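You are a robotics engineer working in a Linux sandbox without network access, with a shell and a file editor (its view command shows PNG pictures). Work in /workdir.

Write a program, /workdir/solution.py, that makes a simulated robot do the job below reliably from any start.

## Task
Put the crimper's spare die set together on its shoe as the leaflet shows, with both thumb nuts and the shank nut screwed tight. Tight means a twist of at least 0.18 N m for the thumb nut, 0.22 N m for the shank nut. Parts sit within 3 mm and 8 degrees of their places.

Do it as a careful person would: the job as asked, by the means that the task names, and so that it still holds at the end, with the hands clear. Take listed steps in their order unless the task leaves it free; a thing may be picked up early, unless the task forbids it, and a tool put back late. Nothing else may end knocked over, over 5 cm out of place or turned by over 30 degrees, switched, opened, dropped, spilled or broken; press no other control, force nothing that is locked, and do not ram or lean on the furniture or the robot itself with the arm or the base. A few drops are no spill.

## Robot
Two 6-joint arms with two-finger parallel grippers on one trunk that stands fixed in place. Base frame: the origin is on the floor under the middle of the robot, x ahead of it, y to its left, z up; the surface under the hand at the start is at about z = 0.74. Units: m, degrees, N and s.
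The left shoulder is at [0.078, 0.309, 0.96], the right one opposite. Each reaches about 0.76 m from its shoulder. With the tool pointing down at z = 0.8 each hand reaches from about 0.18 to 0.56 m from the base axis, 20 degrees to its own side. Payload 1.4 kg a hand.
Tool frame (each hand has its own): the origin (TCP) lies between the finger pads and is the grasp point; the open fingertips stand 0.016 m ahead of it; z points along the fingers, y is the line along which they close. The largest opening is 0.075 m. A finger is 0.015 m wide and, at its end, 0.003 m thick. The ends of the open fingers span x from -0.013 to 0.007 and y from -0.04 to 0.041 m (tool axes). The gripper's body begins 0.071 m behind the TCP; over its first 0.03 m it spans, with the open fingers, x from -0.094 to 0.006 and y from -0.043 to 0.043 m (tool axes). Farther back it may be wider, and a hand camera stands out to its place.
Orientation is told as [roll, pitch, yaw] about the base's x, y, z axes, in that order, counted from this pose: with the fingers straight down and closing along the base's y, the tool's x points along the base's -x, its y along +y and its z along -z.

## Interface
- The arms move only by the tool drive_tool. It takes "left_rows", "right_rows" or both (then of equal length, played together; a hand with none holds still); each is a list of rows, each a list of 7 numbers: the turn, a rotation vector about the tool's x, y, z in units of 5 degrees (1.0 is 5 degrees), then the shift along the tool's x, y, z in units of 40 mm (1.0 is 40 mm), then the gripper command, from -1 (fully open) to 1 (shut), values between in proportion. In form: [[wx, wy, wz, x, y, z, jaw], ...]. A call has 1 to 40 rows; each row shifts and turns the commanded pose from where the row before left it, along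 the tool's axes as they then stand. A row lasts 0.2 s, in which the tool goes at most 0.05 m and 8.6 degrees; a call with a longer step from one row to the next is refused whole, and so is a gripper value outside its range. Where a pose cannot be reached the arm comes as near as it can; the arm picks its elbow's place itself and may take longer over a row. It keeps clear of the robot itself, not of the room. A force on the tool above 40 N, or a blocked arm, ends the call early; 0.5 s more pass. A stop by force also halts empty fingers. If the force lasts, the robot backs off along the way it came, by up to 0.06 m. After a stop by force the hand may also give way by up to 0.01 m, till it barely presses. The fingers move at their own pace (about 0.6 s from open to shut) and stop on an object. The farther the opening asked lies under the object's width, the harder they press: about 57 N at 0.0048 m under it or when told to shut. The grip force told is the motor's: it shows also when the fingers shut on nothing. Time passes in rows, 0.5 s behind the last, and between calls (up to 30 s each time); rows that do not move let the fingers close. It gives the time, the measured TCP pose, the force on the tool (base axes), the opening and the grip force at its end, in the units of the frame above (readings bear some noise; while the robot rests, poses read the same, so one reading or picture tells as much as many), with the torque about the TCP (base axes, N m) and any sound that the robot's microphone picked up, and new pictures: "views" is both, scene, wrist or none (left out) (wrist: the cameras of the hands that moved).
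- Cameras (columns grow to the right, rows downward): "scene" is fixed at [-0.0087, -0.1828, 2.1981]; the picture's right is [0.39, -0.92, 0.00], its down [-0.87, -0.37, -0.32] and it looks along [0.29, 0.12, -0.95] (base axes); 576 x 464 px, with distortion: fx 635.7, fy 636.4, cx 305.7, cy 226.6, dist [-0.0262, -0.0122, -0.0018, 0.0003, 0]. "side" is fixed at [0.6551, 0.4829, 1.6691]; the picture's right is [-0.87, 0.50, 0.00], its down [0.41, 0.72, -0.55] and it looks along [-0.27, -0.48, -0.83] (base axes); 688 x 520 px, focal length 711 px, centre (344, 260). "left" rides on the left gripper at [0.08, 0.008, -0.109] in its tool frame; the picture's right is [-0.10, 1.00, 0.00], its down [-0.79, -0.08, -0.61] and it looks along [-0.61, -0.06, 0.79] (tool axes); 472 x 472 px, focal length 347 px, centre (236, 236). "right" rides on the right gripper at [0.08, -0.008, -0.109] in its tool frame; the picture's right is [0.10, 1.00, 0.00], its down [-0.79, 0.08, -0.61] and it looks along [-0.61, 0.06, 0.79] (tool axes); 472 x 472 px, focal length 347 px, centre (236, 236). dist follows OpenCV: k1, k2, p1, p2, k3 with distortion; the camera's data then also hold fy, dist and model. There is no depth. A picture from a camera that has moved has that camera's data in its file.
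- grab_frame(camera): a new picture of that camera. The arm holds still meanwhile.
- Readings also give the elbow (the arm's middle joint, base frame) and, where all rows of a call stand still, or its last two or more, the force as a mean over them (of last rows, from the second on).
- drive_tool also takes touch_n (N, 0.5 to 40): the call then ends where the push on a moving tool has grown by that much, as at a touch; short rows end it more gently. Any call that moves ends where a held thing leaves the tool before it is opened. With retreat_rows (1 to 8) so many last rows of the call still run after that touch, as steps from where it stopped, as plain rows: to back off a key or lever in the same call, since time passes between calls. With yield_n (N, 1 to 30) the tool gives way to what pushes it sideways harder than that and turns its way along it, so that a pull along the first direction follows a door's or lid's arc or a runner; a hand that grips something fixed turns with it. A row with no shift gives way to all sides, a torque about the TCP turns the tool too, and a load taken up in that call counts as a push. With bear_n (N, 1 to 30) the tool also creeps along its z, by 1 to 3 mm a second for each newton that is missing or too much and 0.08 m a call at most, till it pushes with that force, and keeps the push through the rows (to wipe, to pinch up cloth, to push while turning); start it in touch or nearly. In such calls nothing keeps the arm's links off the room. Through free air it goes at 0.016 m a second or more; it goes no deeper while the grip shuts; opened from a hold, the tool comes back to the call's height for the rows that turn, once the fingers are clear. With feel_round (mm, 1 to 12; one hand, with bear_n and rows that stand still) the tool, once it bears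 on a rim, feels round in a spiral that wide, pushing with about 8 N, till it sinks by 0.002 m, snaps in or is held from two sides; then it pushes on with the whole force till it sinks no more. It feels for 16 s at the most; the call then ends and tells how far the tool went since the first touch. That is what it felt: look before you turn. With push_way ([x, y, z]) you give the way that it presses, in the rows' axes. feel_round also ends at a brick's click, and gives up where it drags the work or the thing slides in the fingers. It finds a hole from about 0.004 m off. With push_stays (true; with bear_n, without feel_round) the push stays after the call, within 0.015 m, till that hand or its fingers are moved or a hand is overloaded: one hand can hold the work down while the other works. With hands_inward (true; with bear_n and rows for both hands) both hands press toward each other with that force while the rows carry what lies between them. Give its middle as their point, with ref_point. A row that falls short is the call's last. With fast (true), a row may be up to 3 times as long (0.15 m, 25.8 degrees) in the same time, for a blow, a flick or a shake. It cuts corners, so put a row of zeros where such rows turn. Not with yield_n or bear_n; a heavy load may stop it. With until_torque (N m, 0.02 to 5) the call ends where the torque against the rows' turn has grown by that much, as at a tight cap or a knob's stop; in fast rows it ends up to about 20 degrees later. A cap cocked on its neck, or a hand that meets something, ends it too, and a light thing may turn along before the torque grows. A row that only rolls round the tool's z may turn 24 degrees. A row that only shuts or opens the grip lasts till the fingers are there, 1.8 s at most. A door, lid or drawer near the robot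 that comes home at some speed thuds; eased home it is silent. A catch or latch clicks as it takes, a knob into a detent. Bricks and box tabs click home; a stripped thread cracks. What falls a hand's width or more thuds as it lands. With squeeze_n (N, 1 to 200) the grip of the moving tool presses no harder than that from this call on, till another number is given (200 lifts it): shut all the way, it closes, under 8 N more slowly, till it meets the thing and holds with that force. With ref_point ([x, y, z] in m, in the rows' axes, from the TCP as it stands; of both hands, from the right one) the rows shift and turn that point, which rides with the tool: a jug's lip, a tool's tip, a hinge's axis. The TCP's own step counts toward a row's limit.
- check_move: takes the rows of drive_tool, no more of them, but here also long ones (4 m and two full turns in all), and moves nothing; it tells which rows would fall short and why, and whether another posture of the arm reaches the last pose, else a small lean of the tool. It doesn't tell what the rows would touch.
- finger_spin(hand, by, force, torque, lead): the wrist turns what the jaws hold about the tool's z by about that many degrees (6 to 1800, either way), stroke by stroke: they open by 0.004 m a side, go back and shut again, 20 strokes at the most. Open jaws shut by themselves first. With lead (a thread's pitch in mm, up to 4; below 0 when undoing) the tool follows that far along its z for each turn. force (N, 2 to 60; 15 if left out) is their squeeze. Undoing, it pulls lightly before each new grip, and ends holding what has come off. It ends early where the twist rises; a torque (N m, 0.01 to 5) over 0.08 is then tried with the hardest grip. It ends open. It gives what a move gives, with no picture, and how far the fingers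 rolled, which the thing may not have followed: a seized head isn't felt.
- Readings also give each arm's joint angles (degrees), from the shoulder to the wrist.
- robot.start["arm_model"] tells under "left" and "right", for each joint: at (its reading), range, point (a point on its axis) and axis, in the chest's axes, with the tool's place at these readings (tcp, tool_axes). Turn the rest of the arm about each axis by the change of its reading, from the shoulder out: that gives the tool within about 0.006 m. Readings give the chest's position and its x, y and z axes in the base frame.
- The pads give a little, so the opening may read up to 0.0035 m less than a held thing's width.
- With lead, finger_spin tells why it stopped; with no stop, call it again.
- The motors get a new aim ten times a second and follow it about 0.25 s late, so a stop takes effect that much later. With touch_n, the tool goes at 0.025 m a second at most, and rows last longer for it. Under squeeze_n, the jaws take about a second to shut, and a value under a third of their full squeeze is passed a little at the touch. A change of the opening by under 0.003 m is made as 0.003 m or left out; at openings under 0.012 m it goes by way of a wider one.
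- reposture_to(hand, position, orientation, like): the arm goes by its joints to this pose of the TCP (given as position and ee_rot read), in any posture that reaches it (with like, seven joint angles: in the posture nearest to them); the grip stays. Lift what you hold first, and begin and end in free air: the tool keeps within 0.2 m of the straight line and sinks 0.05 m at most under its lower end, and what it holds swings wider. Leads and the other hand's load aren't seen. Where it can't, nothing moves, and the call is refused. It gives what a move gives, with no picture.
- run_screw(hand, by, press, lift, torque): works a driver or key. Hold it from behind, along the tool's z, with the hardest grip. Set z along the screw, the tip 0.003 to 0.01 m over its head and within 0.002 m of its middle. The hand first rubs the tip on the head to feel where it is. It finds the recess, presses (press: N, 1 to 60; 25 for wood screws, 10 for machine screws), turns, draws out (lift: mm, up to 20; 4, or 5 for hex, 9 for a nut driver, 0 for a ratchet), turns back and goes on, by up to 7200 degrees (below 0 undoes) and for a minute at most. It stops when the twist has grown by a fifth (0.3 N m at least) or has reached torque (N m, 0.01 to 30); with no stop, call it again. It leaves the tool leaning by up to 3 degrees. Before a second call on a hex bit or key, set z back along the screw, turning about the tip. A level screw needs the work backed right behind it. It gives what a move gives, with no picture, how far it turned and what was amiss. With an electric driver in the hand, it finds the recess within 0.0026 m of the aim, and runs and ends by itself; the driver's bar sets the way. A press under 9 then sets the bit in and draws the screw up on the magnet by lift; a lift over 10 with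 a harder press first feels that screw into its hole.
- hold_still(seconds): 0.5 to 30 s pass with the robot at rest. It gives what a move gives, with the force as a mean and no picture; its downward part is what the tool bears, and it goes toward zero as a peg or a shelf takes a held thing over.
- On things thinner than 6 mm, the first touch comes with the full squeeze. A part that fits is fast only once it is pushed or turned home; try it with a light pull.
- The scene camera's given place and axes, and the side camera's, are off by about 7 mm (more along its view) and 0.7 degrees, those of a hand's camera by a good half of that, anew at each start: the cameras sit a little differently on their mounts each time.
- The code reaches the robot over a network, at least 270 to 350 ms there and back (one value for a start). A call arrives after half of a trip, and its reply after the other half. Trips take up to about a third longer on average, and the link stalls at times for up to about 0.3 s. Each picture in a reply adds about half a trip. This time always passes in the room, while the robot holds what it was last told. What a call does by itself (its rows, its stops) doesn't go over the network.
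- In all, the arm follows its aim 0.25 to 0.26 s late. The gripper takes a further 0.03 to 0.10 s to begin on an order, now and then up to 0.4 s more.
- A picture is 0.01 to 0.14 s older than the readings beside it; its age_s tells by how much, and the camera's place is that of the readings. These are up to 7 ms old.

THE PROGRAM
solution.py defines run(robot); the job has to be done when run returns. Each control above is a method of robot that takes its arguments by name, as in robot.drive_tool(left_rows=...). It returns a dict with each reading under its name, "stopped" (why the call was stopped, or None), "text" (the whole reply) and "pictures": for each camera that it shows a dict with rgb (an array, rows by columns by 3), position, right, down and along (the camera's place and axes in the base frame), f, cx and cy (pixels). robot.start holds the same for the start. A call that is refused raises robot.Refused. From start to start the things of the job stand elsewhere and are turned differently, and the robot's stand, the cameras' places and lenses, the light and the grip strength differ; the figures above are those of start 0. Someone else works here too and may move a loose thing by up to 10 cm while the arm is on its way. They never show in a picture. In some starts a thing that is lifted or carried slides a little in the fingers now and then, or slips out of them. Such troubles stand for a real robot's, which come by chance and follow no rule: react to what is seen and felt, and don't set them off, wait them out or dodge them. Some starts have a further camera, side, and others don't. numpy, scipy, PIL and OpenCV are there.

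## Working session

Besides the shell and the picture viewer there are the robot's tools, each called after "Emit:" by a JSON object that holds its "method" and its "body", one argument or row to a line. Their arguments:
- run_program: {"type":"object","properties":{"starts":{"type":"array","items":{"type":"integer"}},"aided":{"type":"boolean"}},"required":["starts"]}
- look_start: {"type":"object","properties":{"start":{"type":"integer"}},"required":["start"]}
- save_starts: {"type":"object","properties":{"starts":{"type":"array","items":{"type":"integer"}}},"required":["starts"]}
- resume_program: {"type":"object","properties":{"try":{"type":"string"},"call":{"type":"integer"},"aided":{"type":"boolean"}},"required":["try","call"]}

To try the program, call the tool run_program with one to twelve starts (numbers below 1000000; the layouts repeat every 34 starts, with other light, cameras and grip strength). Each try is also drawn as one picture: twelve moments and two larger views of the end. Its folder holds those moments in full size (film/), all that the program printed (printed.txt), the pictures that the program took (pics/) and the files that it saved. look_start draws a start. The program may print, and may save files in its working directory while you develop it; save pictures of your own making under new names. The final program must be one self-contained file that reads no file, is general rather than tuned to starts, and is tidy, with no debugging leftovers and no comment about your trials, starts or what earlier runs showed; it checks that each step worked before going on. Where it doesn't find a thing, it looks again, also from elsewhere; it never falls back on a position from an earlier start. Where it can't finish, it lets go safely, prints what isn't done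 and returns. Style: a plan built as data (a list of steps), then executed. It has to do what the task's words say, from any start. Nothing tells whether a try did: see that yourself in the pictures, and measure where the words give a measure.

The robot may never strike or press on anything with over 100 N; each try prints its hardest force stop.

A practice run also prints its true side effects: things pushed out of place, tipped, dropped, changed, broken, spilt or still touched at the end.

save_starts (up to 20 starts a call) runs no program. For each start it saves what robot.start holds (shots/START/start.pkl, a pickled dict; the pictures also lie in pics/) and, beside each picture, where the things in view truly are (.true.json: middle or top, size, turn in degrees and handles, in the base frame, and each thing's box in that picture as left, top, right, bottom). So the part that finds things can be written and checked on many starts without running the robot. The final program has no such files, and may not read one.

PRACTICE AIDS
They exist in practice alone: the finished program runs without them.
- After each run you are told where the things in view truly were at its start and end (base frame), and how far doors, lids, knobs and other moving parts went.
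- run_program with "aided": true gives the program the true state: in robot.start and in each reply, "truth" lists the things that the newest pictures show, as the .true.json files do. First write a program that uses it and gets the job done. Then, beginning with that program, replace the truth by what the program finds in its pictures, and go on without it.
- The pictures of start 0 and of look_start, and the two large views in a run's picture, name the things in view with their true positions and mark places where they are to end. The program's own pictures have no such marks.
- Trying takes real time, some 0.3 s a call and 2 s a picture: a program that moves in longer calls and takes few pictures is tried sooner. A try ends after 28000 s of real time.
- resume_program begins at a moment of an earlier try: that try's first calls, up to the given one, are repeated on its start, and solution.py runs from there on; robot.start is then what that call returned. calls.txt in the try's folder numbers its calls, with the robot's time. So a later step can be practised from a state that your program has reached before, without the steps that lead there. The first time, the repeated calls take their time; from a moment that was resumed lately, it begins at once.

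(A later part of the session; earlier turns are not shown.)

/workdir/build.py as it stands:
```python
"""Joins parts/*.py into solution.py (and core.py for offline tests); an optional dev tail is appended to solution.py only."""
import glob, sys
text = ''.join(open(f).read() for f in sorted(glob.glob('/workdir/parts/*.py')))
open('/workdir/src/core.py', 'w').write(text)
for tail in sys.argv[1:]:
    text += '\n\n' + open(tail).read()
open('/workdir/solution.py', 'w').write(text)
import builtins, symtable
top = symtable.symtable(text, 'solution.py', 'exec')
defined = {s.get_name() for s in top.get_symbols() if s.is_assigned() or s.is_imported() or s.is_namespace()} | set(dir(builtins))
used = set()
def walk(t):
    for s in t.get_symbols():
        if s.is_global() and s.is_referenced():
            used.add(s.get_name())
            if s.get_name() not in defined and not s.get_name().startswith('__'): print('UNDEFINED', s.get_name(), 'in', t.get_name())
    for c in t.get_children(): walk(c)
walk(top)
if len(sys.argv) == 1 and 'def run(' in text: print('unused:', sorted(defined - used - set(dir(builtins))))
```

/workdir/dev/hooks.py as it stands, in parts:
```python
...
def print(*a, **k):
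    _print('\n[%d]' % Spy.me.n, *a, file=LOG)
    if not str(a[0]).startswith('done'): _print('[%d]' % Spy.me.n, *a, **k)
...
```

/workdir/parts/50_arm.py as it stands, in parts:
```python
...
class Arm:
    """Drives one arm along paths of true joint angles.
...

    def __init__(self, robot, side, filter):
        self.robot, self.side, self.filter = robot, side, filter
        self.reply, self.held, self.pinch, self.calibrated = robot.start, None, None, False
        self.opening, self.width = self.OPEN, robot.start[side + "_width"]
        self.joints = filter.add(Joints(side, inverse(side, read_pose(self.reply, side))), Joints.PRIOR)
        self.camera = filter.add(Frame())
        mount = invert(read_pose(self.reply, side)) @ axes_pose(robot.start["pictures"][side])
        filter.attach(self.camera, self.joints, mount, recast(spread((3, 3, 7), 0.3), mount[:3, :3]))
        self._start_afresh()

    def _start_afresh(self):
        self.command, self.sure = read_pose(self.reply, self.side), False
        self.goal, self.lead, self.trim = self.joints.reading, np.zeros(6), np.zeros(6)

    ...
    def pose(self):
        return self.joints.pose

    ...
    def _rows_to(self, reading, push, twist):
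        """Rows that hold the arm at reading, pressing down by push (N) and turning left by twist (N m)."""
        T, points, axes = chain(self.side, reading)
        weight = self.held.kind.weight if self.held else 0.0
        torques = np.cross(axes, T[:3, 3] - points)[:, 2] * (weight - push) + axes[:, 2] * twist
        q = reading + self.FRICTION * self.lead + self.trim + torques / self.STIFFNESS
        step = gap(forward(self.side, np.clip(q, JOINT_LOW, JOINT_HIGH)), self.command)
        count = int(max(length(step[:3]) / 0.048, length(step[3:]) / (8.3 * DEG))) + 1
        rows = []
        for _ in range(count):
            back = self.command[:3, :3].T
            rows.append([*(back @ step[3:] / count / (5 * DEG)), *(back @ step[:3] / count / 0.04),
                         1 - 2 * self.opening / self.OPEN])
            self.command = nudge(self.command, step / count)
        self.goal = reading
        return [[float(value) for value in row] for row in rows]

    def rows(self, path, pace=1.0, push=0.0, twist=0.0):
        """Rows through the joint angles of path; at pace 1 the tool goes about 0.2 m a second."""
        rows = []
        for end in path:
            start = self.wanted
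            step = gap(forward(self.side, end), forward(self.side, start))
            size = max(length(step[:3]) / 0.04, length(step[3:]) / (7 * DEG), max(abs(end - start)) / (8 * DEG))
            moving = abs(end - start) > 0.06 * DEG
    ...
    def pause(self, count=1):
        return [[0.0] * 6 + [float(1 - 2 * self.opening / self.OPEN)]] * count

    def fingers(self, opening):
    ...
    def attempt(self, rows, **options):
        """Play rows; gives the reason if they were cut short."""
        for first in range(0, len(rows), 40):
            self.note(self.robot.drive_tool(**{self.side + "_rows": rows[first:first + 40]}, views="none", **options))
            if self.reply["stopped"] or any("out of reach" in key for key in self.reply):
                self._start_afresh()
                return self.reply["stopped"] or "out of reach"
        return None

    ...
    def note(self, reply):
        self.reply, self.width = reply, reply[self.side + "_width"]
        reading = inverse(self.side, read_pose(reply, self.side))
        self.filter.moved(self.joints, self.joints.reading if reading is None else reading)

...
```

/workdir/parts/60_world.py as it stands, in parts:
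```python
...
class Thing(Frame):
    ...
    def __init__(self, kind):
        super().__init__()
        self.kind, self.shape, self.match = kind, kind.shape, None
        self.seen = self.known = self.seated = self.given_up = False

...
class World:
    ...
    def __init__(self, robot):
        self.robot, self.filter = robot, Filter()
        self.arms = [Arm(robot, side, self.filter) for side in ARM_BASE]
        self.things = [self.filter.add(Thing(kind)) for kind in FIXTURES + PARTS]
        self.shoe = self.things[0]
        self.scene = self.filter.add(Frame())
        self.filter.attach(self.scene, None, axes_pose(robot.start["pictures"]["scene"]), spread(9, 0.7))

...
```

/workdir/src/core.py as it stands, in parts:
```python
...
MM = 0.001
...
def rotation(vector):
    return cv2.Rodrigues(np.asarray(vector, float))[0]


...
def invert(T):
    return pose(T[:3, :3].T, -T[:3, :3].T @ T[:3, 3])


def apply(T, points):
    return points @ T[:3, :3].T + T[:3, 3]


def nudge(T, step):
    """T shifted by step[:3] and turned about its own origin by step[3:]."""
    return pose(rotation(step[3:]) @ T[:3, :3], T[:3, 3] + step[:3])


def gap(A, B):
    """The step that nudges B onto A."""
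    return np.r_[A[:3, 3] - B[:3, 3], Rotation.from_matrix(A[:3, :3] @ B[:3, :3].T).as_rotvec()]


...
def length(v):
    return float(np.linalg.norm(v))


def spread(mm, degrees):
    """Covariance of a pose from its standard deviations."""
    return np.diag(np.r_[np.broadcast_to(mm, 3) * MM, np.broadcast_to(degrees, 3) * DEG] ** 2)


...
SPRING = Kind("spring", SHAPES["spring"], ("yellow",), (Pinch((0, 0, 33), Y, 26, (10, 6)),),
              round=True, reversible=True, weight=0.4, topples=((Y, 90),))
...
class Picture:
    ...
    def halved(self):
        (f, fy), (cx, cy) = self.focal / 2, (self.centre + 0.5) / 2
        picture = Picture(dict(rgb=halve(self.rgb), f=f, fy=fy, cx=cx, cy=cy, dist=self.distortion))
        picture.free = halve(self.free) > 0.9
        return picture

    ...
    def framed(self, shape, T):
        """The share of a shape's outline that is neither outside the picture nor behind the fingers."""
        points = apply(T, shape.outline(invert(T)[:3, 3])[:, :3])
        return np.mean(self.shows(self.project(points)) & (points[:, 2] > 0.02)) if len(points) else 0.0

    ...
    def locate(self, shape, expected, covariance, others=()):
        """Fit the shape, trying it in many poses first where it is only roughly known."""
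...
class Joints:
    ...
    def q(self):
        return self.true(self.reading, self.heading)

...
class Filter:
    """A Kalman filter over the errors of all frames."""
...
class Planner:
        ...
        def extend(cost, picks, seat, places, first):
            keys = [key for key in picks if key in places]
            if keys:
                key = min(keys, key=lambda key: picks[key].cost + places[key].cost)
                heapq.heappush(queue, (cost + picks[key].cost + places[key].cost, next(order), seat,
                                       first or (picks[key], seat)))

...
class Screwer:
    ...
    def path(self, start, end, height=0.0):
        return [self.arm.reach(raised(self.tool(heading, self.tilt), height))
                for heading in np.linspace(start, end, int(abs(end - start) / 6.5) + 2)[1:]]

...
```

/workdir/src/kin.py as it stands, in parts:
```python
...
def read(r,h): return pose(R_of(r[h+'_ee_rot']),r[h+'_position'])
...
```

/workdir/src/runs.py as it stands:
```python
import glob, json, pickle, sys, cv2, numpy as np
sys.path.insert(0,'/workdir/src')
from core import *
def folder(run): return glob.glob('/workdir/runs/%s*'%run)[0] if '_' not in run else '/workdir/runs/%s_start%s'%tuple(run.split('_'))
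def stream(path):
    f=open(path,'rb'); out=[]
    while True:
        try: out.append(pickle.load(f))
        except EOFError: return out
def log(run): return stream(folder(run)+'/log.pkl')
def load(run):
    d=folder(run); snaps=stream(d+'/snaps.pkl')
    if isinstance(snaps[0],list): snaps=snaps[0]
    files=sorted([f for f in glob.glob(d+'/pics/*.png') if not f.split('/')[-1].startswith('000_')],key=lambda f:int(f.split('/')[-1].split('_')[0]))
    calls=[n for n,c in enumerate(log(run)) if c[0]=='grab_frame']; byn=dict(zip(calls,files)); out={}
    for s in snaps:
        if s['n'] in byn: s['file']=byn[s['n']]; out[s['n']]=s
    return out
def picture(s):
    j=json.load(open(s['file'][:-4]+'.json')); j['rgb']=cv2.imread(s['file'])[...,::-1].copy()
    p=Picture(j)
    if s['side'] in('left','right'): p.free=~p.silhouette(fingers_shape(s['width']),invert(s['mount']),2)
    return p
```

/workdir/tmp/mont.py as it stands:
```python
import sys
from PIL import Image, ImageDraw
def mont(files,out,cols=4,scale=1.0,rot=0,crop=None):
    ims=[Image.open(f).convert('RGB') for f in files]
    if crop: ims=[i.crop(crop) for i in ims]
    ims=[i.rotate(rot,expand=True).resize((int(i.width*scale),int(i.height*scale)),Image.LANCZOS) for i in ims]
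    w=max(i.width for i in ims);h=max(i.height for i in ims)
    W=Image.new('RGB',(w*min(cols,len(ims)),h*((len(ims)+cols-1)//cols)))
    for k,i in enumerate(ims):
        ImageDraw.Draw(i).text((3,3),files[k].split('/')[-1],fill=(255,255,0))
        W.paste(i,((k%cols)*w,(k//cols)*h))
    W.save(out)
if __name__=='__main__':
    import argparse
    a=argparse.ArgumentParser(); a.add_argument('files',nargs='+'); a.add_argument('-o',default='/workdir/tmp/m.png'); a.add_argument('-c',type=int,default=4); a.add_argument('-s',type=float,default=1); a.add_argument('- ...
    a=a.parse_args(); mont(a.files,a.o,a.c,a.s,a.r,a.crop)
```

```bash
cd /workdir && python - <<'E'
import re
s=open('parts/50_arm.py').read()
s=s.replace('''        rows = []
        for _ in range(count):
            back = self.command[:3, :3].T
            rows.append([*(back @ step[3:] / count / (5 * DEG)), *(back @ step[:3] / count / 0.04),
                         1 - 2 * self.opening / self.OPEN])
            self.command = nudge(self.command, step / count)
        self.goal = reading
        return [[float(value) for value in row] for row in rows]
''','''        self.goal = reading
        return [self._row(step / count) for _ in range(count)]

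    def _row(self, step):
        """The row for a step of the commanded pose, rounded as the robot rounds it."""
        back = self.command[:3, :3].T
        turn, shift = np.round(back @ step[3:] / DEG, 2), np.round(back @ step[:3] / MM, 1)
        self.command = self.command @ pose(rotation(turn * DEG), shift * MM)
        return [*(turn / 5).tolist(), *(shift / 40).tolist(), float(1 - 2 * self.opening / self.OPEN)]
''')
s=s.replace('''        return [[0.0] * 6 + [float(1 - 2 * self.opening / self.OPEN)]] * count
''','''        return [self._row(np.zeros(6))] * count
''')
s=s.replace('''    def __init__(self, robot, side, filter):
        self.robot, self.side, self.filter = robot, side, filter
''','''    def __init__(self, robot, side, filter, pair):
        self.robot, self.side, self.filter, self.pair = robot, side, filter, pair
''')
s=s.replace('''        """Play rows; gives the reason if they were cut short."""''','''        """Play rows; gives the reason if they were cut short, which resets the commanded poses of both arms."""''')
s=s.replace('''                self._start_afresh()
                return self.reply''','''                for arm in self.pair:
                    arm.note(self.reply)
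                    arm._start_afresh()
                return self.reply''')
open('parts/50_arm.py','w').write(s)
s=open('parts/60_world.py').read()
s=s.replace('''        self.robot, self.filter = robot, Filter()
        self.arms = [Arm(robot, side, self.filter) for side in ARM_BASE]
''','''        self.robot, self.filter, self.arms = robot, Filter(), []
        self.arms.extend(Arm(robot, side, self.filter, self.arms) for side in ARM_BASE)
''')
open('parts/60_world.py','w').write(s)
E
cd runs/020_start0 && python /workdir/tmp/mont.py ov_0668.jpg ov_0671.jpg ov_0673.jpg ov_0678.jpg ov_0707.jpg ov_0709.jpg -c 3 -s 0.6 -o /workdir/tmp/m.png; ls ov_06[6-9]* ov_070*
```

```text
ov_0666.jpg
ov_0669.jpg
ov_0671.jpg
ov_0673.jpg
ov_0678.jpg
ov_0680.jpg
ov_0682.jpg
ov_0684.jpg
ov_0689.jpg
ov_0691.jpg
ov_0693.jpg
ov_0695.jpg
ov_0700.jpg
ov_0702.jpg
ov_0704.jpg
ov_0706.jpg
ov_0709.jpgTraceback (most recent call last):
  File "/workdir/tmp/mont.py", line 16, in <module>
    a=a.parse_args(); mont(a.files,a.o,a.c,a.s,a.r,a.crop)
                      ~~~~^^^^^^^^^^^^^^^^^^^^^^^^^^^^^^^^
  File "/workdir/tmp/mont.py", line 4, in mont
    ims=[Image.open(f).convert('RGB') for f in files]
         ~~~~~~~~~~^^^
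    fp = builtins.open(filename, "rb")
FileNotFoundError: [Errno 2] No such file or directory: 'ov_0668.jpg'
```

View /workdir/tmp/m.png

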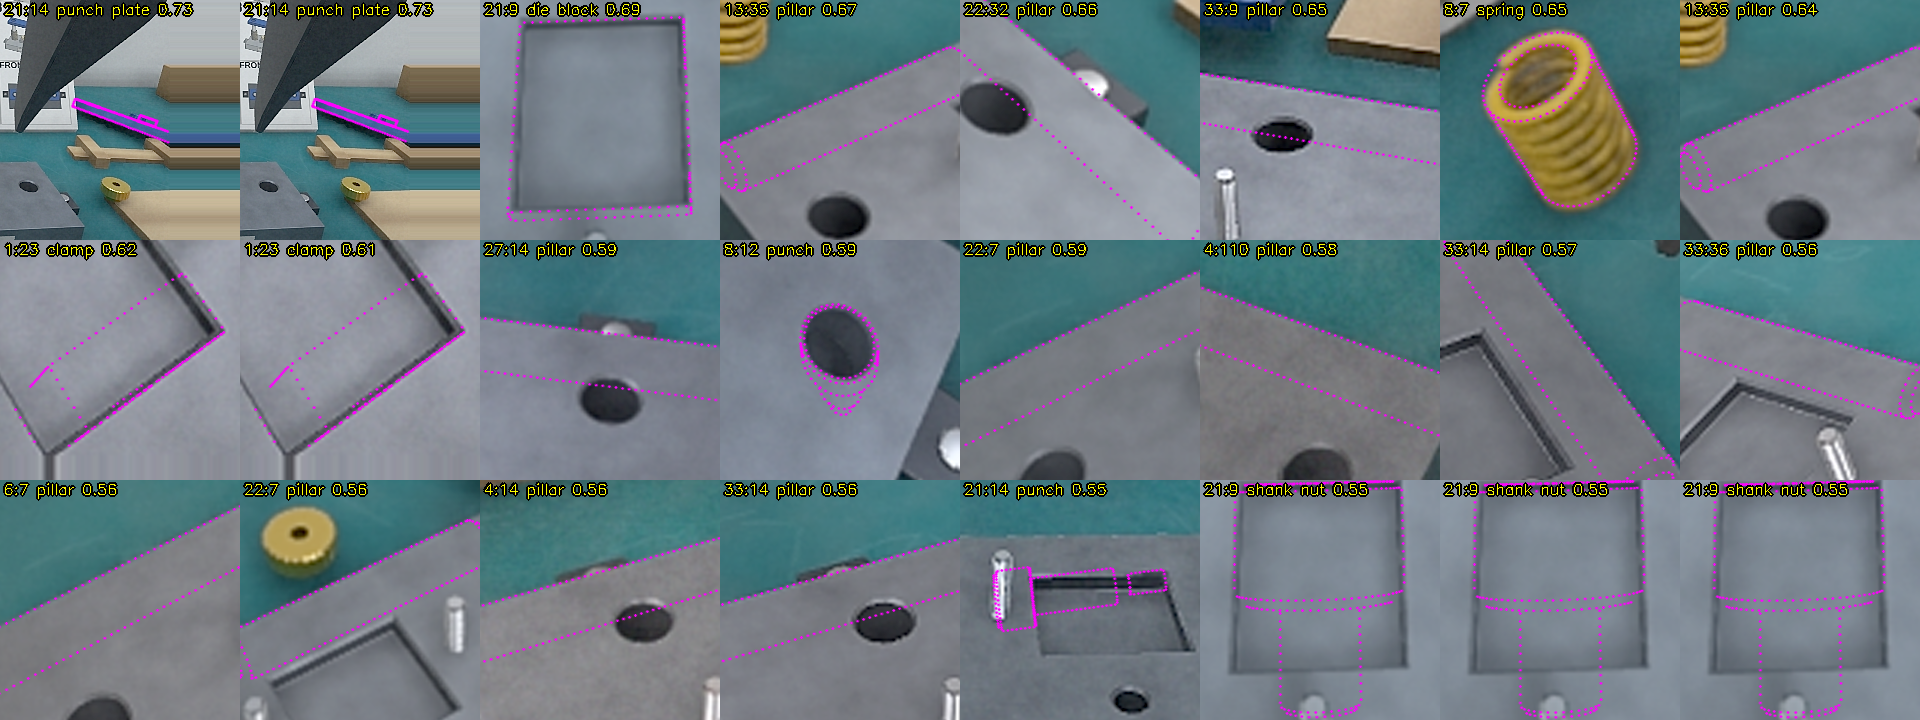

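```bash
cd /workdir/runs/020_start0 && python /workdir/tmp/mont.py ov_0669.jpg ov_0671.jpg ov_0673.jpg ov_0704.jpg ov_0706.jpg ov_0709.jpg -c 3 -s 0.66 -o /workdir/tmp/m.png
```

```text
(no output)
```

View /workdir/tmp/m.png

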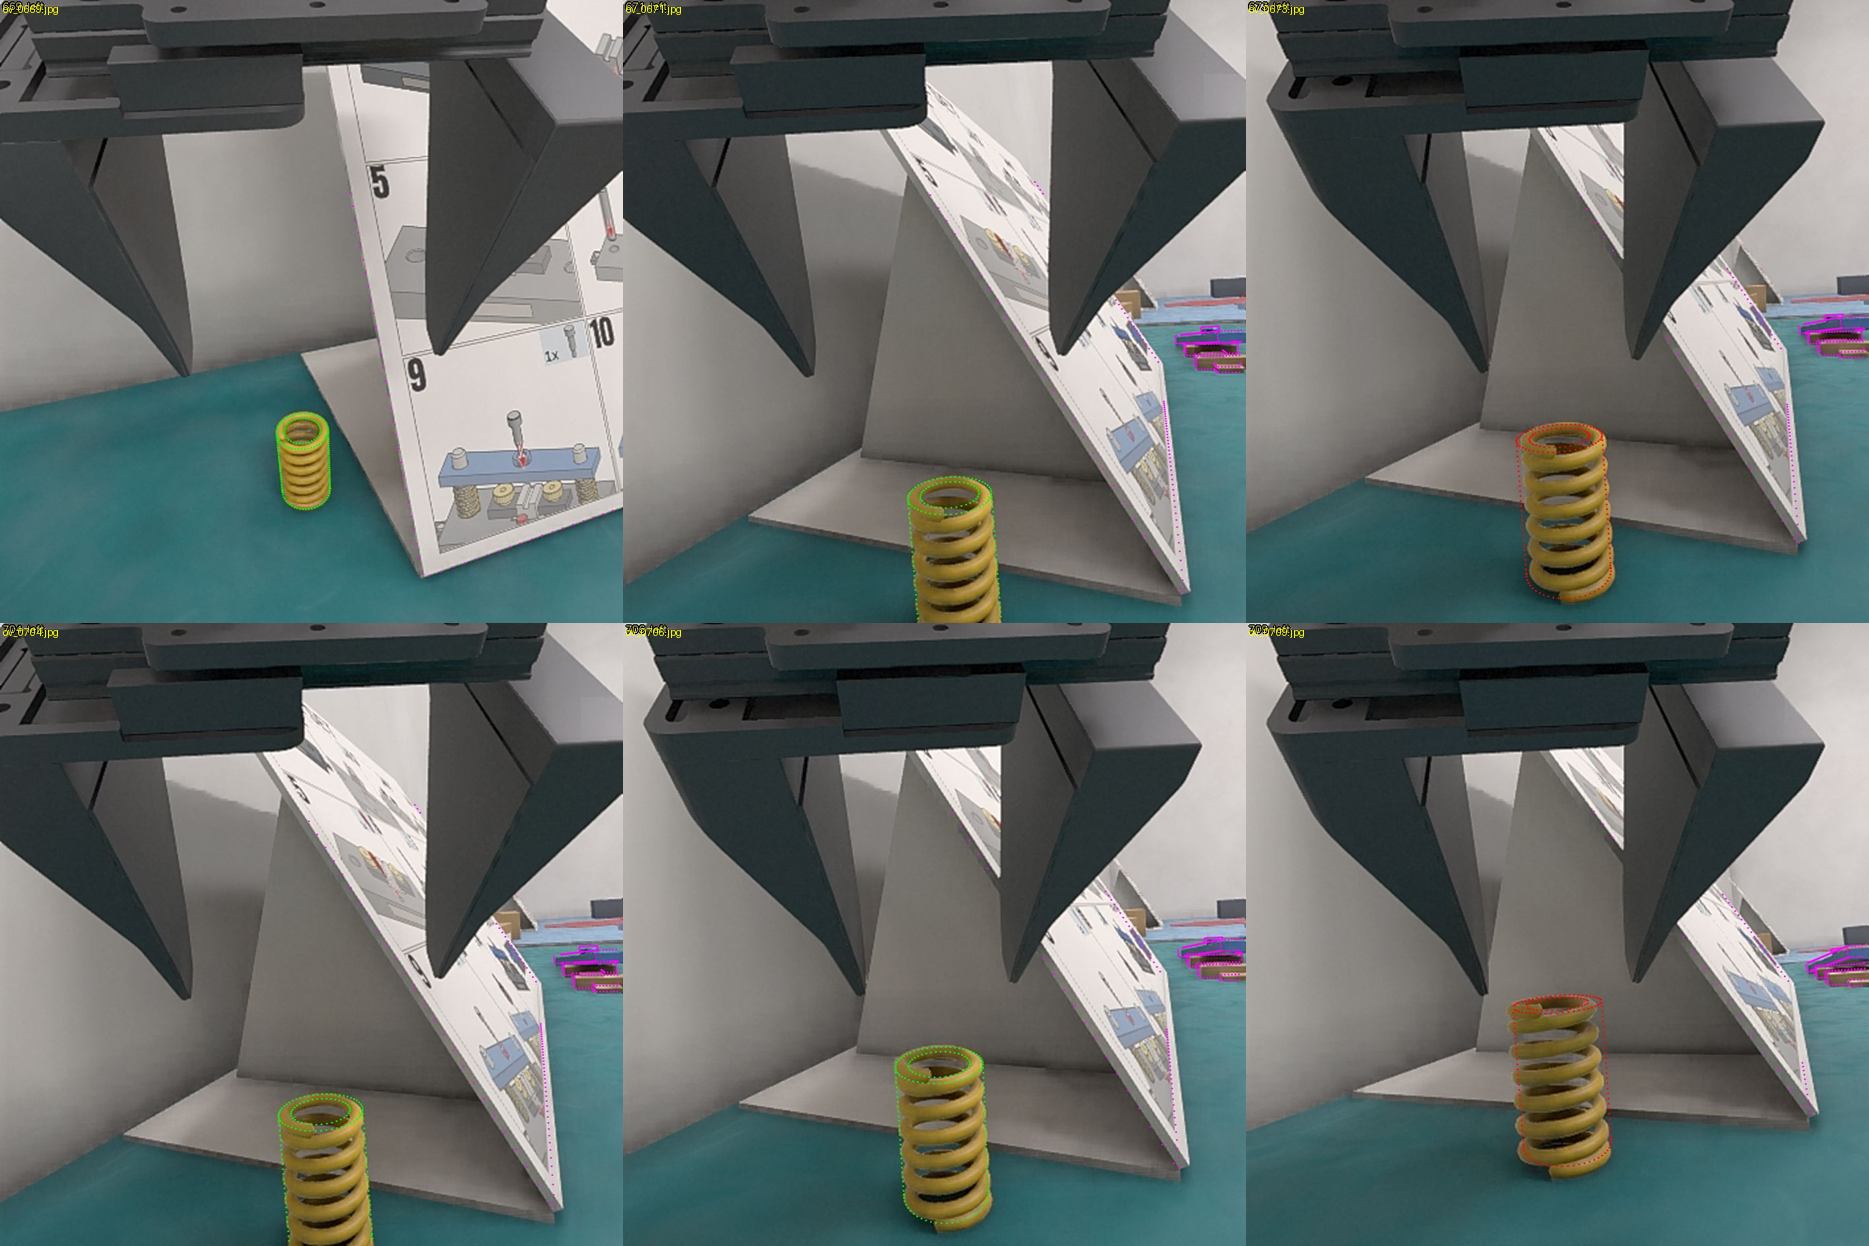

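```bash
cd /workdir && cat parts/20_shapes.py parts/30_pictures.py
```

```text
# ------------------------------------------------------------------ shapes

class Solid:
    """A convex body."""

    def __init__(self, corners):
        self.corners = np.array(corners, float) * MM
        hull = ConvexHull(self.corners)
        self.planes, self.triangles = np.unique(hull.equations.round(7), axis=0), self.corners[hull.simplices]

    def skin(self, spacing):
        """Points all over the surface, about spacing mm apart."""
        points = []
        for triangle in self.triangles:
            steps = int(np.linalg.norm(triangle - np.roll(triangle, 1, axis=0), axis=1).max() / MM / spacing * 2) + 1
            shares = [(i, j, steps - i - j) for i in range(steps + 1) for j in range(steps + 1 - i)]
            points.append(np.array(shares) @ triangle / steps)
        points = np.vstack(points)
        return np.vstack([self.corners, points[np.unique(np.round(points / MM / spacing), axis=0, return_index=True)[1]]])

    def contains(self, points, depth=0.0):
        return (points @ self.planes[:, :3].T + self.planes[:, 3] < -depth).all(axis=1)

    def crossed(self, eye, points, grown):
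        """Which sight lines from eye to points pass through the body."""
        room = grown - self.planes[:, :3] @ eye - self.planes[:, 3]
        rate = (points - eye) @ self.planes[:, :3].T + 1e-12
        reach = room / rate
        enters = np.where(rate < 0, reach, 0).max(axis=1)
        leaves = np.where(rate > 0, reach, 1).min(axis=1)
        return enters < np.minimum(leaves, 1)


class Shape:
    """Edges to look for in pictures, and solids that hide things and are in the way.  Built in mm.

    Clarity is the share of the edges that can be expected to show.
    """

    def __init__(self, spacing, clarity=1.0):
        self.spacing, self.clarity = spacing, clarity
        self.edges, self.flanks, self.solids = [], [], []
        self.samples = np.zeros((0, 10))

    def _edge(self, points, tangents, facing=0.0):
        """An edge that is sunk into the solid shows only from the side that its slope is facing."""
        number = np.full(len(points), len(self.edges))
        self.edges.append(points)
        self.samples = np.vstack([self.samples, np.c_[points * MM, tangents + 0 * points, number, facing + 0 * points]])
        return self

    def line(self, *corners, facing=0.0):
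        for a, b in zip(np.array(corners[:-1], float), np.array(corners[1:], float)):
            count = max(2, round(length(b - a) / self.spacing))
            self._edge(a + np.outer((np.arange(count) + 0.5) / count, b - a), (b - a) / length(b - a), facing)
        return self

    def loop(self, corners):
        return self.line(*corners, corners[0])

    def ring(self, radius, z, x=0, y=0, sunk=0):
        angles = np.linspace(0, 2 * np.pi, max(14, int(2 * np.pi * radius / min(self.spacing, 2))), endpoint=False)
        outward = np.c_[np.cos(angles), np.sin(angles), 0 * angles]
        return self._edge(radius * outward + (x, y, z - sunk), np.cross(Z, outward), sunk * Z - abs(sunk) * outward)

    def hole(self, radius, chamfer, z, x=0, y=0):
        """Both rims of a hole's mouth; the chamfer is negative in a face that looks down."""
        return self.ring(radius + abs(chamfer), z, x, y).ring(radius, z, x, y, chamfer)

    def solid(self, corners):
        self.solids.append(Solid(corners))
        return self

    def block(self, xs, ys, zs):
        return self.solid(list(itertools.product(xs, ys, zs)))

    def box(self, xs, ys, zs):
        corners = [(xs[0], ys[0]), (xs[1], ys[0]), (xs[1], ys[1]), (xs[0], ys[1])]
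        for z in zs:
            self.loop([(x, y, z) for x, y in corners])
        for x, y in corners:
            self.line((x, y, zs[0]), (x, y, zs[1]))
        return self.block(xs, ys, zs)

    def round_solid(self, profile, x=0, y=0):
        angles = np.linspace(0, 2 * np.pi, 24, endpoint=False)
        return self.solid([(x + radius * np.cos(a), y + radius * np.sin(a), z) for a in angles for radius, z in profile])

    def lathe(self, *profile, x=0, y=0):
        """A convex round body, from corners (radius, z) that go from its foot up."""
        for radius, z in profile:
            self.ring(radius, z, x, y)
        for (radius, low), (other, high) in zip(profile, profile[1:]):
            if radius == other:
                heights = np.arange(low + 0.5, high, min(self.spacing, 2))
                self.flanks.append((np.array([x, y]) * MM, radius * MM, heights * MM))
        return self.round_solid(profile, x, y)

    @cached_property
    def corners(self):
        return np.vstack([solid.corners for solid in self.solids])

    @cached_property
    def points(self):
        return self.skin(6)

    def skin(self, spacing):
        return np.vstack([solid.skin(spacing) for solid in self.solids])

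    def contains(self, points, depth=0.0):
        return np.any([solid.contains(points, depth) for solid in self.solids], axis=0)

    def hides(self, eye, points, grown):
        hidden = np.zeros(len(points), bool)
        for solid in self.solids:
            hidden |= solid.crossed(eye, points, grown)
        return hidden

    def outline(self, eye):
        """Rows of point, tangent and edge number, for the edges that show from eye."""
        rows = [self.samples]
        for centre, radius, heights in self.flanks:
            towards = eye[:2] - centre
            half = np.arccos(min(1.0, radius / length(towards)))
            for sign in (-1, 1):
                angle = np.arctan2(towards[1], towards[0]) + sign * half
                x, y = centre + radius * np.array([np.cos(angle), np.sin(angle)])
                rows.append([(x, y, z, 0, 0, 1, len(self.edges) + len(rows), 0, 0, 0) for z in heights])
        rows = np.vstack(rows)
        faced = ((eye - rows[:, :3]) * rows[:, 7:]).sum(axis=1) >= 0
        return rows[faced & ~self.hides(eye, rows[:, :3] + rows[:, 7:] * MM, -0.12 * MM)]


def shoe_shape():
    shape = Shape(3).box((-100, 100), (-46, 46), (0, SHOE_TOP)).hole(4.3, 1, SHOE_TOP, 0, PIN_LINE)
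    corners = np.array([(-1, -1, 0), (1, -1, 0), (1, 1, 0), (-1, 1, 0), (-1, -1, 0)])
    shape.line(*(corners * (21.4, 19.4, 0) + (0, DIE_LINE, SHOE_TOP)))
    for ends in np.stack([corners[:-1], corners[1:]], axis=1):
        shape.line(*(ends * (20.4, 18.4, 0) + (0, DIE_LINE, SHOE_TOP - 1)), facing=Z - ends.mean(axis=0))
    for sign in (-1, 1):
        shape.hole(8.15, 1, SHOE_TOP, sign * PILLAR_OFFSET, DIE_LINE)
        shape.lathe((3, SHOE_TOP), (3, STUD_TOP - 1), (2, STUD_TOP), x=sign * STUD_OFFSET, y=DIE_LINE)
        shape.block((sign * 100, sign * 122), (-11, 11), (0, 11))
    return shape


def block_shape():
    half = [(20, 0), (20, 5.6), (12, 5.6), (12, 23), (3.7, 23), (3.7, 18)]
    profile = half + [(-x, z) for x, z in half[::-1]]
    shape = Shape(1.8).block((-20, 20), (-18, 18), (0, 5.6)).block((-12, 12), (-18, 18), (0, 18))
    for sign in (-1, 1):
        shape.loop([(x, sign * 18, z) for x, z in profile]).block((sign * 3.7, sign * 12), (-18, 18), (0, 23))
    for x, z in profile:
        shape.line((x, -18, z), (x, 18, z))
    return shape


def plate_shape():
    shape = Shape(3).box((-96, 96), (-20, 20), (0, 12)).lathe((10.1, 12), (10.1, 20)).hole(5.3, 0.9, 20)
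    return shape.hole(8.5, 0.5, 12, -PILLAR_OFFSET).hole(8.5, 0.5, 12, PILLAR_OFFSET)


def rest_shape():
    shape = Shape(3, 0.9).box((-70, 70), (-12, 12), (0, 6))
    return shape.box((-52, -36), (-28, 28), (0, 14)).box((36, 52), (-28, 28), (0, 14))


def leaflet_shape():
    face = [(-210, 0, 2), (210, 0, 2), (210, 148, 265), (-210, 148, 265)]
    return Shape(6).loop(face).solid(face + [(x, y, 0) for x in (-210, 210) for y in (0, 190)])


def fingers_shape(width):
    """The fingers in the tool's frame at this opening, as the hand's camera sees them."""
    shape = Shape(2.5).block((-20, 9), (-90, 90), (-100, -55))
    for sign in (-1, 1):
        face = width / MM / 2 + 0.7
        inner = [(x, sign * face, z) for x, z in ((-9.5, 12.3), (-16.8, 6), (-28.5, -12), (-41, -32))]
        outer = [(7, sign * (face + y), z) for y, z in ((1.8, 13.3), (5.8, -10), (14.3, -32))]
        root = [(7, sign * face, -58), (7, sign * (face + 32), -58), (-70, sign * face, -58)]
        shape.line(*inner).line((7, sign * face, 13.3), *outer)
        shape.solid(inner[:3] + outer[:2] + [(7, sign * face, 13.3), (7, sign * face, -12)])
        shape.solid(inner[2:] + outer[1:] + [(7, sign * face, -10)] + root)
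    return shape


SHOE_TOP, STUD_TOP, DIE_LINE, PIN_LINE, STUD_OFFSET, PILLAR_OFFSET = 24, 43, 6, -31, 31, 76
SHOE_FACE = Shape(9).block((-97, 97), (-43, 43), (SHOE_TOP - 1, SHOE_TOP))
SHAPES = {
    "shoe": shoe_shape(),
    "leaflet": leaflet_shape(),
    "holder": Shape(4).box((-75, 75), (-65, 65), (0, 28)),
    "board": Shape(4).box((-105, 105), (-75, 75), (0, 8)),
    "rest": rest_shape(),
    "carton": Shape(5).box((-70, 70), (-50, 50), (0, 60)),
    "die block": block_shape(),
    "clamp": Shape(1.5).box((-18, 18), (-14, 14), (0, 10)).hole(3.3, 0.8, 10).hole(3.3, -0.8, 0),
    "thumb nut": Shape(1.5).lathe((7.5, 0), (7.5, 5)).lathe((11.8, 4.8), (12.5, 5.5), (12.5, 13.3), (11.8, 14))
                           .ring(3.3, 0).ring(3.3, 14),
    "stop pin": Shape(1).lathe((2.8, 0), (4, 1.2), (4, 13)).lathe((7, 13), (7, 26), (6.1, 27)),
    "pillar": Shape(2).lathe((6, 0), (8, 2.5), (8, 90.5), (6, 93)),
    "spring": Shape(1.5).lathe((12.8, 2), (12.8, 43)).ring(9, 2).ring(9, 43),
    "punch plate": plate_shape(),
    "punch": Shape(1.2, 0.82).lathe((2.8, 0), (2.8, 10)).lathe((2.8, 10), (4.9, 14), (4.9, 37))
                       .lathe((8, 37), (8, 46.2), (7.2, 47)),
    "shank nut": Shape(1.5, 0.93).lathe((15.8, 0), (17, 1.3), (17, 21), (15, 23)).lathe((7.9, 23), (7.9, 42), (7, 43))
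                           .ring(12.8, 0),
}


# ------------------------------------------------------------------ pictures

def halve(image):
    even = image[:image.shape[0] // 2 * 2, :image.shape[1] // 2 * 2].astype(np.float32)
    return cv2.resize(even, None, fx=0.5, fy=0.5, interpolation=cv2.INTER_AREA)


@dataclass
class Match:
    """A shape fitted to a picture: its pose before the camera and what the edges tell about it."""
    T: np.ndarray
    information: np.ndarray = field(default_factory=lambda: np.zeros((6, 6)))
    pull: np.ndarray = field(default_factory=lambda: np.zeros(6))
    support: float = 0.0
    count: int = 0


class Picture:
    """One picture.  All poses here are in its camera's frame."""

    EDGE_NOISE, EDGE_BIAS = 0.7, 0.3
    TINTS = (("mat", (-0.7, 0.05)), ("grey", (-0.05, 0.06)), ("blue", (-0.45, 0.55)), ("blue", (-0.8, 0.38)),
             ("red", (0.9, 0.0)), ("wood", (0.2, -0.26)), ("yellow", (0.1, -0.62)), ("yellow", (0.3, -1.2)))

    def __init__(self, shot):
        self.rgb = shot["rgb"]
        self.image = cv2.GaussianBlur(self.rgb.astype(np.float32), (0, 0), 0.6)
        self.focal = np.array([shot["f"], shot.get("fy", shot["f"])])
        self.centre = np.array([shot["cx"], shot["cy"]]) - 0.5
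        self.distortion = np.array(shot.get("dist", np.zeros(5)), float)
        self.free = np.ones(self.rgb.shape[:2], bool)

    @cached_property
    def halved(self):
        (f, fy), (cx, cy) = self.focal / 2, (self.centre + 0.5) / 2
        picture = Picture(dict(rgb=halve(self.rgb), f=f, fy=fy, cx=cx, cy=cy, dist=self.distortion))
        picture.free = halve(self.free) > 0.9
        return picture

    @cached_property
    def tint(self):
        """How much redder and bluer than green each pixel is, whatever its brightness."""
        level = np.log(cv2.GaussianBlur(self.rgb.astype(np.float32), (0, 0), 0.8) + 6)
        return level[..., ::2] - level[..., 1:2]

    @cached_property
    def colours(self):
        """A mask for each colour."""
        nearest = np.linalg.norm(self.tint[:, :, None] - np.array([tint for _, tint in self.TINTS]), axis=3).argmin(axis=2)
        names = np.array([name for name, _ in self.TINTS])
        return {name: (names == name)[nearest] for name in set(names)}

    def _distorted(self, flat):
        k1, k2, p1, p2, k3 = self.distortion
        x, y = flat[..., 0], flat[..., 1]
        r = np.minimum(x * x + y * y, 1)
        gain = 1 + r * (k1 + r * (k2 + r * k3))
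        return np.stack([x * gain + 2 * p1 * x * y + p2 * (r + 2 * x * x),
                         y * gain + 2 * p2 * x * y + p1 * (r + 2 * y * y)], axis=-1)

    def project(self, points):
        flat = points[..., :2] / np.maximum(points[..., 2:], 0.005)
        return (self._distorted(flat) if self.distortion.any() else flat) * self.focal + self.centre

    def ray(self, pixel):
        flat = (np.asarray(pixel) - self.centre) / self.focal
        return np.r_[2 * flat - self._distorted(flat), 1]

    def shows(self, pixels, border=3):
        rows, columns = self.free.shape
        u, v = np.round(pixels).astype(int).T
        inside = (u >= border) & (u < columns - border) & (v >= border) & (v < rows - border)
        return inside & self.free[np.clip(v, 0, rows - 1), np.clip(u, 0, columns - 1)]

    def silhouette(self, shape, T, grown=0):
        mask = np.zeros(self.free.shape, np.uint8)
        for solid in shape.solids:
            corners = apply(T, solid.corners)
            if corners[:, 2].max() > 0.02:
                pixels = np.clip(self.project(corners), -4000, 4000)
                cv2.fillConvexPoly(mask, cv2.convexHull(np.round(pixels * 4).astype(np.int32)), 1, shift=2)
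        if grown:
            disc = cv2.getStructuringElement(cv2.MORPH_ELLIPSE, (2 * abs(grown) + 1,) * 2)
            mask = cv2.dilate(mask, disc) if grown > 0 else cv2.erode(mask, disc)
        return mask > 0

    def _traced(self, outline, T):
        """Places, pixels and pixel normals of an outline's points, and which of them can be used."""
        points = apply(T, outline[:, :3])
        pixels = self.project(points)
        along = self.project(points + outline[:, 3:6] @ T[:3, :3].T * 1e-4) - pixels
        size = np.linalg.norm(along, axis=1) + 1e-12
        usable = self.shows(pixels) & (points[:, 2] > 0.02) & (size * points[:, 2] > 0.25e-4 * self.focal[0])
        return points, pixels, np.c_[-along[:, 1], along[:, 0]] / size[:, None], usable

    def visible(self, shape, T, others=()):
        outline = shape.outline(invert(T)[:3, 3])
        outline = outline[self._traced(outline, T)[3]]
        for other, U in others:
            back = invert(U)
            outline = outline[~other.hides(back[:3, 3], apply(back @ T, outline[:, :3]), -0.3 * MM)]
        return outline

    def drawn(self, shape, T):
        """The pixels along a shape's edges."""
        outline, mask = self.visible(shape, T), np.zeros(self.free.shape, np.uint8)
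        ends = outline[:, None, :3] + outline[:, None, 3:6] * [[-0.5], [0.5]] * shape.spacing * MM
        cv2.polylines(mask, list(np.round(self.project(apply(T, ends))).astype(np.int32)), False, 1, 3)
        return mask > 0

    def framed(self, shape, T):
        """The share of a shape's outline that is neither outside the picture nor behind the fingers."""
        points = apply(T, shape.outline(invert(T)[:3, 3])[:, :3])
        return np.mean(self.shows(self.project(points)) & (points[:, 2] > 0.02)) if len(points) else 0.0

    def _nearest_edges(self, pixels, normals, blur):
        """Distance along each normal to the likeliest edge, and how clear and how parallel that edge is."""
        offsets = np.arange(-int(2 * blur + 2), int(2 * blur + 2) + 0.1, 0.5)
        lines = pixels[:, None] + offsets[:, None] * normals[:, None]
        along = 1.2 * np.c_[normals[:, 1], -normals[:, 0]][:, None]
        left, middle, right = (cv2.remap(self.image, (lines + k * along).astype(np.float32), None, cv2.INTER_CUBIC,
                                         borderMode=cv2.BORDER_REPLICATE) for k in (-1, 0, 1))
        profile = (left + middle + right) / 3
        slope = np.linalg.norm(profile[:, 2:] - profile[:, :-2], axis=2)
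        before, here, after = slope[:, :-2], slope[:, 1:-1], slope[:, 2:]
        worth = ((here >= before) & (here > after)) * here / (here + 12) * np.exp(-0.5 * (offsets[2:-2] / blur) ** 2)
        best = np.arange(len(pixels)), worth.argmax(axis=1)
        a, b, c = before[best], here[best], after[best]
        fraction = np.clip(0.25 * (a - c) / np.minimum(a - 2 * b + c, -1e-6), -0.25, 0.25)
        grain = 6 + 0.15 * profile[:, 2:-2][best].mean(axis=1)
        askew = 0.5 * ((left - right)[:, 2:-2][best] ** 2).sum(axis=1)
        return offsets[2:-2][best[1]] + fraction, (worth[best] > 0) * b * b / (b * b + grain + askew)

    def fit(self, shape, expected, covariance, others=(), start=None, blurs=(3, 2, 2, 1.2, 1, 1)):
        """Pull the shape onto the picture's edges, held back by what was expected."""
        T = expected if start is None else start
        stiffness = np.linalg.inv(covariance + spread(0.01, 0.01))
        for turn, blur in enumerate(blurs):
            if turn % 3 == 0:
                outline = self.visible(shape, T, others)
                if len(outline) < 10:
                    return Match(T)
                members = outline[:, 6, None] == np.unique(outline[:, 6])
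            points, pixels, normals, usable = self._traced(outline, T)
            offsets, trust = self._nearest_edges(pixels, normals, blur)
            scaled = normals * self.focal
            push = np.c_[scaled, -(scaled * points[:, :2]).sum(axis=1) / points[:, 2]] / points[:, 2:]
            J = np.c_[push, np.cross(points - T[:3, 3], push), offsets]
            back, step = stiffness @ gap(expected, T), np.zeros(6)
            for _ in range(3):
                misses = offsets - J[:, :6] @ step
                weights = trust * usable / (1 + (misses / (0.6 * blur)) ** 2) ** 2 / self.EDGE_NOISE ** 2
                weighted = J * weights[:, None]
                shared = members.T @ weighted
                normal = J.T @ weighted - shared.T @ (shared / (weights @ members + self.EDGE_BIAS ** -2)[:, None])
                step = np.linalg.solve(normal[:6, :6] + stiffness, normal[:6, 6] + back)
            T = nudge(T, step)
        support = np.mean(trust * np.exp(-0.5 * ((offsets - J[:, :6] @ step) / 0.7) ** 2)) / shape.clarity
        return Match(T, normal[:6, :6], normal[:6, 6] - normal[:6, :6] @ step, support, len(outline))

    @cached_property
    def edge_maps(self):
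        """For eight directions, how clearly each pixel lies on an edge across that direction."""
        gx, gy = (cv2.Sobel(self.image, -1, *order) / 8 for order in ((1, 0), (0, 1)))
        xx, xy, yy = (gx * gx).sum(axis=2), (gx * gy).sum(axis=2), (gy * gy).sum(axis=2)
        power = xx + yy + 1e-6
        strength = np.sqrt(power) / (np.sqrt(power) + 6) * self.free
        maps = []
        for angle in np.arange(8) * np.pi / 8:
            c, s = np.cos(angle), np.sin(angle)
            share = (c * c * xx + 2 * c * s * xy + s * s * yy) / power
            maps.append(cv2.GaussianBlur((strength * (share ** 4 - 0.25)).astype(np.float32), (0, 0), 1.3))
        return maps

    def slide(self, shape, T, reach, others=(), reward=None):
        """Slide the shape over the picture by up to reach pixels; gives the best agreement and its pose.

        Its edges count, and if reward is given, also what that map holds for the pixels it covers.
        """
        outline = self.visible(shape, T, others)
        if len(outline) < 10:
            return 0.0, T
        points, pixels, normals, _ = self._traced(outline, T)
        directions = np.round(np.arctan2(normals[:, 1], normals[:, 0]) * 8 / np.pi) % 8
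        marks = list(dict.fromkeys(map(tuple, np.c_[np.round(pixels) - reach, directions].astype(int).tolist())))
        some, size = marks[::1 + len(marks) // 120], 2 * reach + 1
        total = np.zeros((size, size), np.float32)
        for u, v, direction in some:
            patch = self.edge_maps[direction][max(v, 0):v + size, max(u, 0):u + size]
            total[max(-v, 0):, max(-u, 0):][:patch.shape[0], :patch.shape[1]] += patch
        total *= len(marks) ** 0.5 / len(some)
        cover = self.silhouette(shape, T).astype(np.uint8) if reward is not None else None
        if cover is not None and cover.any():
            u, v, width, height = cv2.boundingRect(cover)
            total += cv2.matchTemplate(np.pad(reward, reach)[v:v + height + 2 * reach, u:u + width + 2 * reach],
                                       cover[v:v + height, u:u + width].astype(np.float32), cv2.TM_CCORR)
        moved = np.array(np.unravel_index(total.argmax(), total.shape))[::-1] - reach
        old = points.mean(axis=0)
        new = old + np.r_[moved / self.focal * old[2], 0]
        return total.max(), pose(rotation(np.cross(old, new) / length(old) / length(new))) @ T

    def locate(self, shape, expected, covariance, others=()):
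        """Fit the shape, trying it in many poses first where it is only roughly known."""
        distance = max(expected[2, 3], 0.08)
        reach = 3 * np.sqrt(np.linalg.eigvalsh(covariance[:2, :2])[-1]) * self.focal[0] / distance
        size = np.abs(shape.samples[:, :3]).max() * self.focal[0] / distance
        warp = size * (np.sqrt(np.trace(covariance[3:, 3:])) + np.sqrt(covariance[2, 2]) / distance)
        starts = [expected]
        if reach > 4 or warp > 3:
            steps = CHANCE.multivariate_normal(np.zeros(6), covariance, int(min(40, 2 * warp)))
            steps[:, :2] = steps[:, 2:3] * expected[:2, 3] / distance
            tried = [self.slide(shape, nudge(expected, step), int(min(reach + 2, 100)), others)
                     for step in [np.zeros(6), *steps]]
            starts += [T for _, T in sorted(tried, key=lambda entry: -entry[0])[:3]]
        matches = [self.fit(shape, expected, covariance, others, start) for start in starts]
        return max(matches, key=lambda match: match.support * match.count ** 0.5)
```

```bash
cd /workdir && python build.py && cat > tmp/s1.py <<'E'
import sys; sys.path.insert(0,'/workdir/src')
from runs import *
np.set_printoptions(linewidth=200,suppress=True,precision=2)
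import harness
rows=[]
for run in ('020_0','020_29'):
  S=load(run)
  for n,s in S.items():
    if s['side']=='scene': continue
    back=invert(s['camera']); p=None
    for k,(name,known,T,sup) in enumerate(s['things']):
        if name!='spring' or s['seated'][k] or T[2,3]==0: continue
        U=back@T; d=length(apply(U,SPRING.middle))
        if d>.3: continue
        p=p or picture(s)
        if p.framed(SPRING.shape,U)<.4: continue
        el=np.degrees(np.arcsin(abs(U[:3,2]@apply(U,SPRING.middle))/d))
        ms=[q.locate(SPRING.shape,U,spread(1.5,2)) for q in (p,p.halved,p.halved.halved)]
        rows.append((el,run,n,d,s['held'][k],[m.support for m in ms],[length(gap(m.T,U)[:3])/MM for m in ms]))
for r in sorted(rows): print('el %2.0f %s %d d %.2f held %d'%r[:5],np.array(r[5]),np.array(r[6]))
E
python tmp/s1.py | awk 'NR%2==0'
```

```text
UNDEFINED dev_find in discover
UNDEFINED dev in work_in
UNDEFINED dev in place
UNDEFINED U6 in place
UNDEFINED dev_plan in transfer
UNDEFINED dev in come_down
UNDEFINED dev in stroke
UNDEFINED dev in wring
UNDEFINED dev in tighten
UNDEFINED dev in sits
unused: ['run']
el 19 020_0 745 d 0.15 held 0 [0.43 0.49 0.56] [1.78 1.77 0.76]
el 24 020_0 731 d 0.15 held 0 [0.44 0.5  0.65] [3.16 0.98 1.27]
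el 25 020_0 695 d 0.15 held 0 [0.44 0.57 0.66] [0.73 0.77 0.52]
el 25 020_0 673 d 0.15 held 0 [0.47 0.54 0.68] [1.79 1.48 1.1 ]
el 26 020_0 684 d 0.15 held 0 [0.43 0.54 0.66] [0.93 0.74 0.9 ]
el 26 020_0 720 d 0.14 held 0 [0.47 0.55 0.67] [1.29 0.36 0.65]
el 29 020_0 742 d 0.15 held 0 [0.52 0.59 0.69] [0.03 0.56 0.14]
el 30 020_0 729 d 0.16 held 0 [0.52 0.69 0.73] [0.54 0.52 0.3 ]
el 30 020_0 704 d 0.16 held 0 [0.5  0.67 0.72] [0.59 0.55 0.27]
el 31 020_0 790 d 0.16 held 0 [0.53 0.65 0.72] [0.43 0.46 0.42]
el 31 020_0 801 d 0.16 held 0 [0.53 0.68 0.73] [0.09 0.26 0.29]
el 32 020_0 740 d 0.16 held 0 [0.51 0.66 0.72] [1.23 0.25 0.17]
el 35 020_0 779 d 0.16 held 0 [0.51 0.67 0.72] [0.13 0.4  0.48]
el 36 020_0 738 d 0.20 held 0 [0.61 0.75 0.78] [2.02 0.98 0.75]
el 36 020_0 763 d 0.20 held 0 [0.62 0.77 0.76] [0.18 1.07 0.76]
el 37 020_29 1033 d 0.29 held 0 [0.69 0.83 0.73] [1.27 0.54 1.48]
el 40 020_29 1139 d 0.15 held 1 [0.52 0.56 0.65] [0.33 0.45 0.84]
el 42 020_0 206 d 0.27 held 0 [0.76 0.87 0.77] [0.64 0.38 0.23]
el 45 020_0 702 d 0.25 held 0 [0.76 0.88 0.82] [0.5  0.4  0.37]
el 45 020_0 788 d 0.25 held 0 [0.74 0.88 0.84] [0.45 0.46 0.1 ]
el 45 020_29 1134 d 0.16 held 0 [0.61 0.76 0.83] [0.45 0.48 0.3 ]
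el 45 020_0 680 d 0.25 held 0 [0.73 0.87 0.79] [0.56 0.52 0.66]
el 45 020_0 727 d 0.25 held 0 [0.74 0.87 0.8 ] [0.64 0.42 0.25]
el 46 020_0 752 d 0.25 held 0 [0.72 0.88 0.8 ] [0.47 0.5  0.8 ]
el 46 020_0 716 d 0.25 held 0 [0.74 0.89 0.81] [0.48 0.45 0.54]
el 46 020_0 645 d 0.15 held 1 [0.59 0.73 0.64] [0.27 0.64 0.39]
el 46 020_0 579 d 0.26 held 0 [0.83 0.9  0.87] [0.36 0.4  0.29]
el 47 020_29 1170 d 0.15 held 1 [0.6  0.65 0.59] [0.36 0.34 0.26]
el 47 020_29 1168 d 0.15 held 1 [0.66 0.78 0.81] [0.58 0.93 0.19]
el 48 020_29 1065 d 0.28 held 0 [0.78 0.85 0.88] [1.15 0.58 0.14]
el 49 020_29 1141 d 0.15 held 1 [0.58 0.67 0.77] [0.79 0.75 0.32]
el 49 020_0 39 d 0.28 held 0 [0.76 0.83 0.75] [0.63 0.26 0.39]
el 52 020_0 572 d 0.27 held 0 [0.79 0.89 0.77] [0.69 0.32 0.72]
el 53 020_29 1162 d 0.17 held 0 [0.71 0.84 0.89] [1.18 0.81 0.2 ]
el 55 020_0 666 d 0.18 held 0 [0.58 0.69 0.67] [0.52 0.34 0.79]
el 55 020_29 1190 d 0.17 held 0 [0.61 0.7  0.73] [0.34 0.39 0.29]
el 57 020_0 631 d 0.20 held 0 [0.74 0.83 0.91] [1.13 0.43 0.52]
el 57 020_29 1103 d 0.15 held 1 [0.73 0.79 0.8 ] [0.92 0.82 0.18]
el 57 020_29 1107 d 0.15 held 1 [0.66 0.76 0.58] [0.09 0.26 0.26]
el 59 020_0 633 d 0.19 held 0 [0.8  0.88 0.92] [1.2  0.74 0.2 ]
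el 62 020_29 1098 d 0.17 held 0 [0.79 0.86 0.91] [0.94 0.32 0.18]
el 63 020_0 598 d 0.22 held 0 [0.8  0.89 0.93] [1.15 0.47 0.21]
el 64 020_0 586 d 0.23 held 0 [0.8  0.89 0.92] [1.2  0.4  0.16]
el 64 020_29 29 d 0.25 held 0 [0.81 0.92 0.92] [1.5  0.48 0.08]
el 66 020_29 1093 d 0.20 held 0 [0.84 0.9  0.93] [0.97 0.26 0.16]
el 66 020_29 1091 d 0.20 held 0 [0.84 0.9  0.94] [1.18 0.27 0.24]
el 68 020_29 1152 d 0.25 held 0 [0.74 0.91 0.92] [1.21 0.35 0.18]
```

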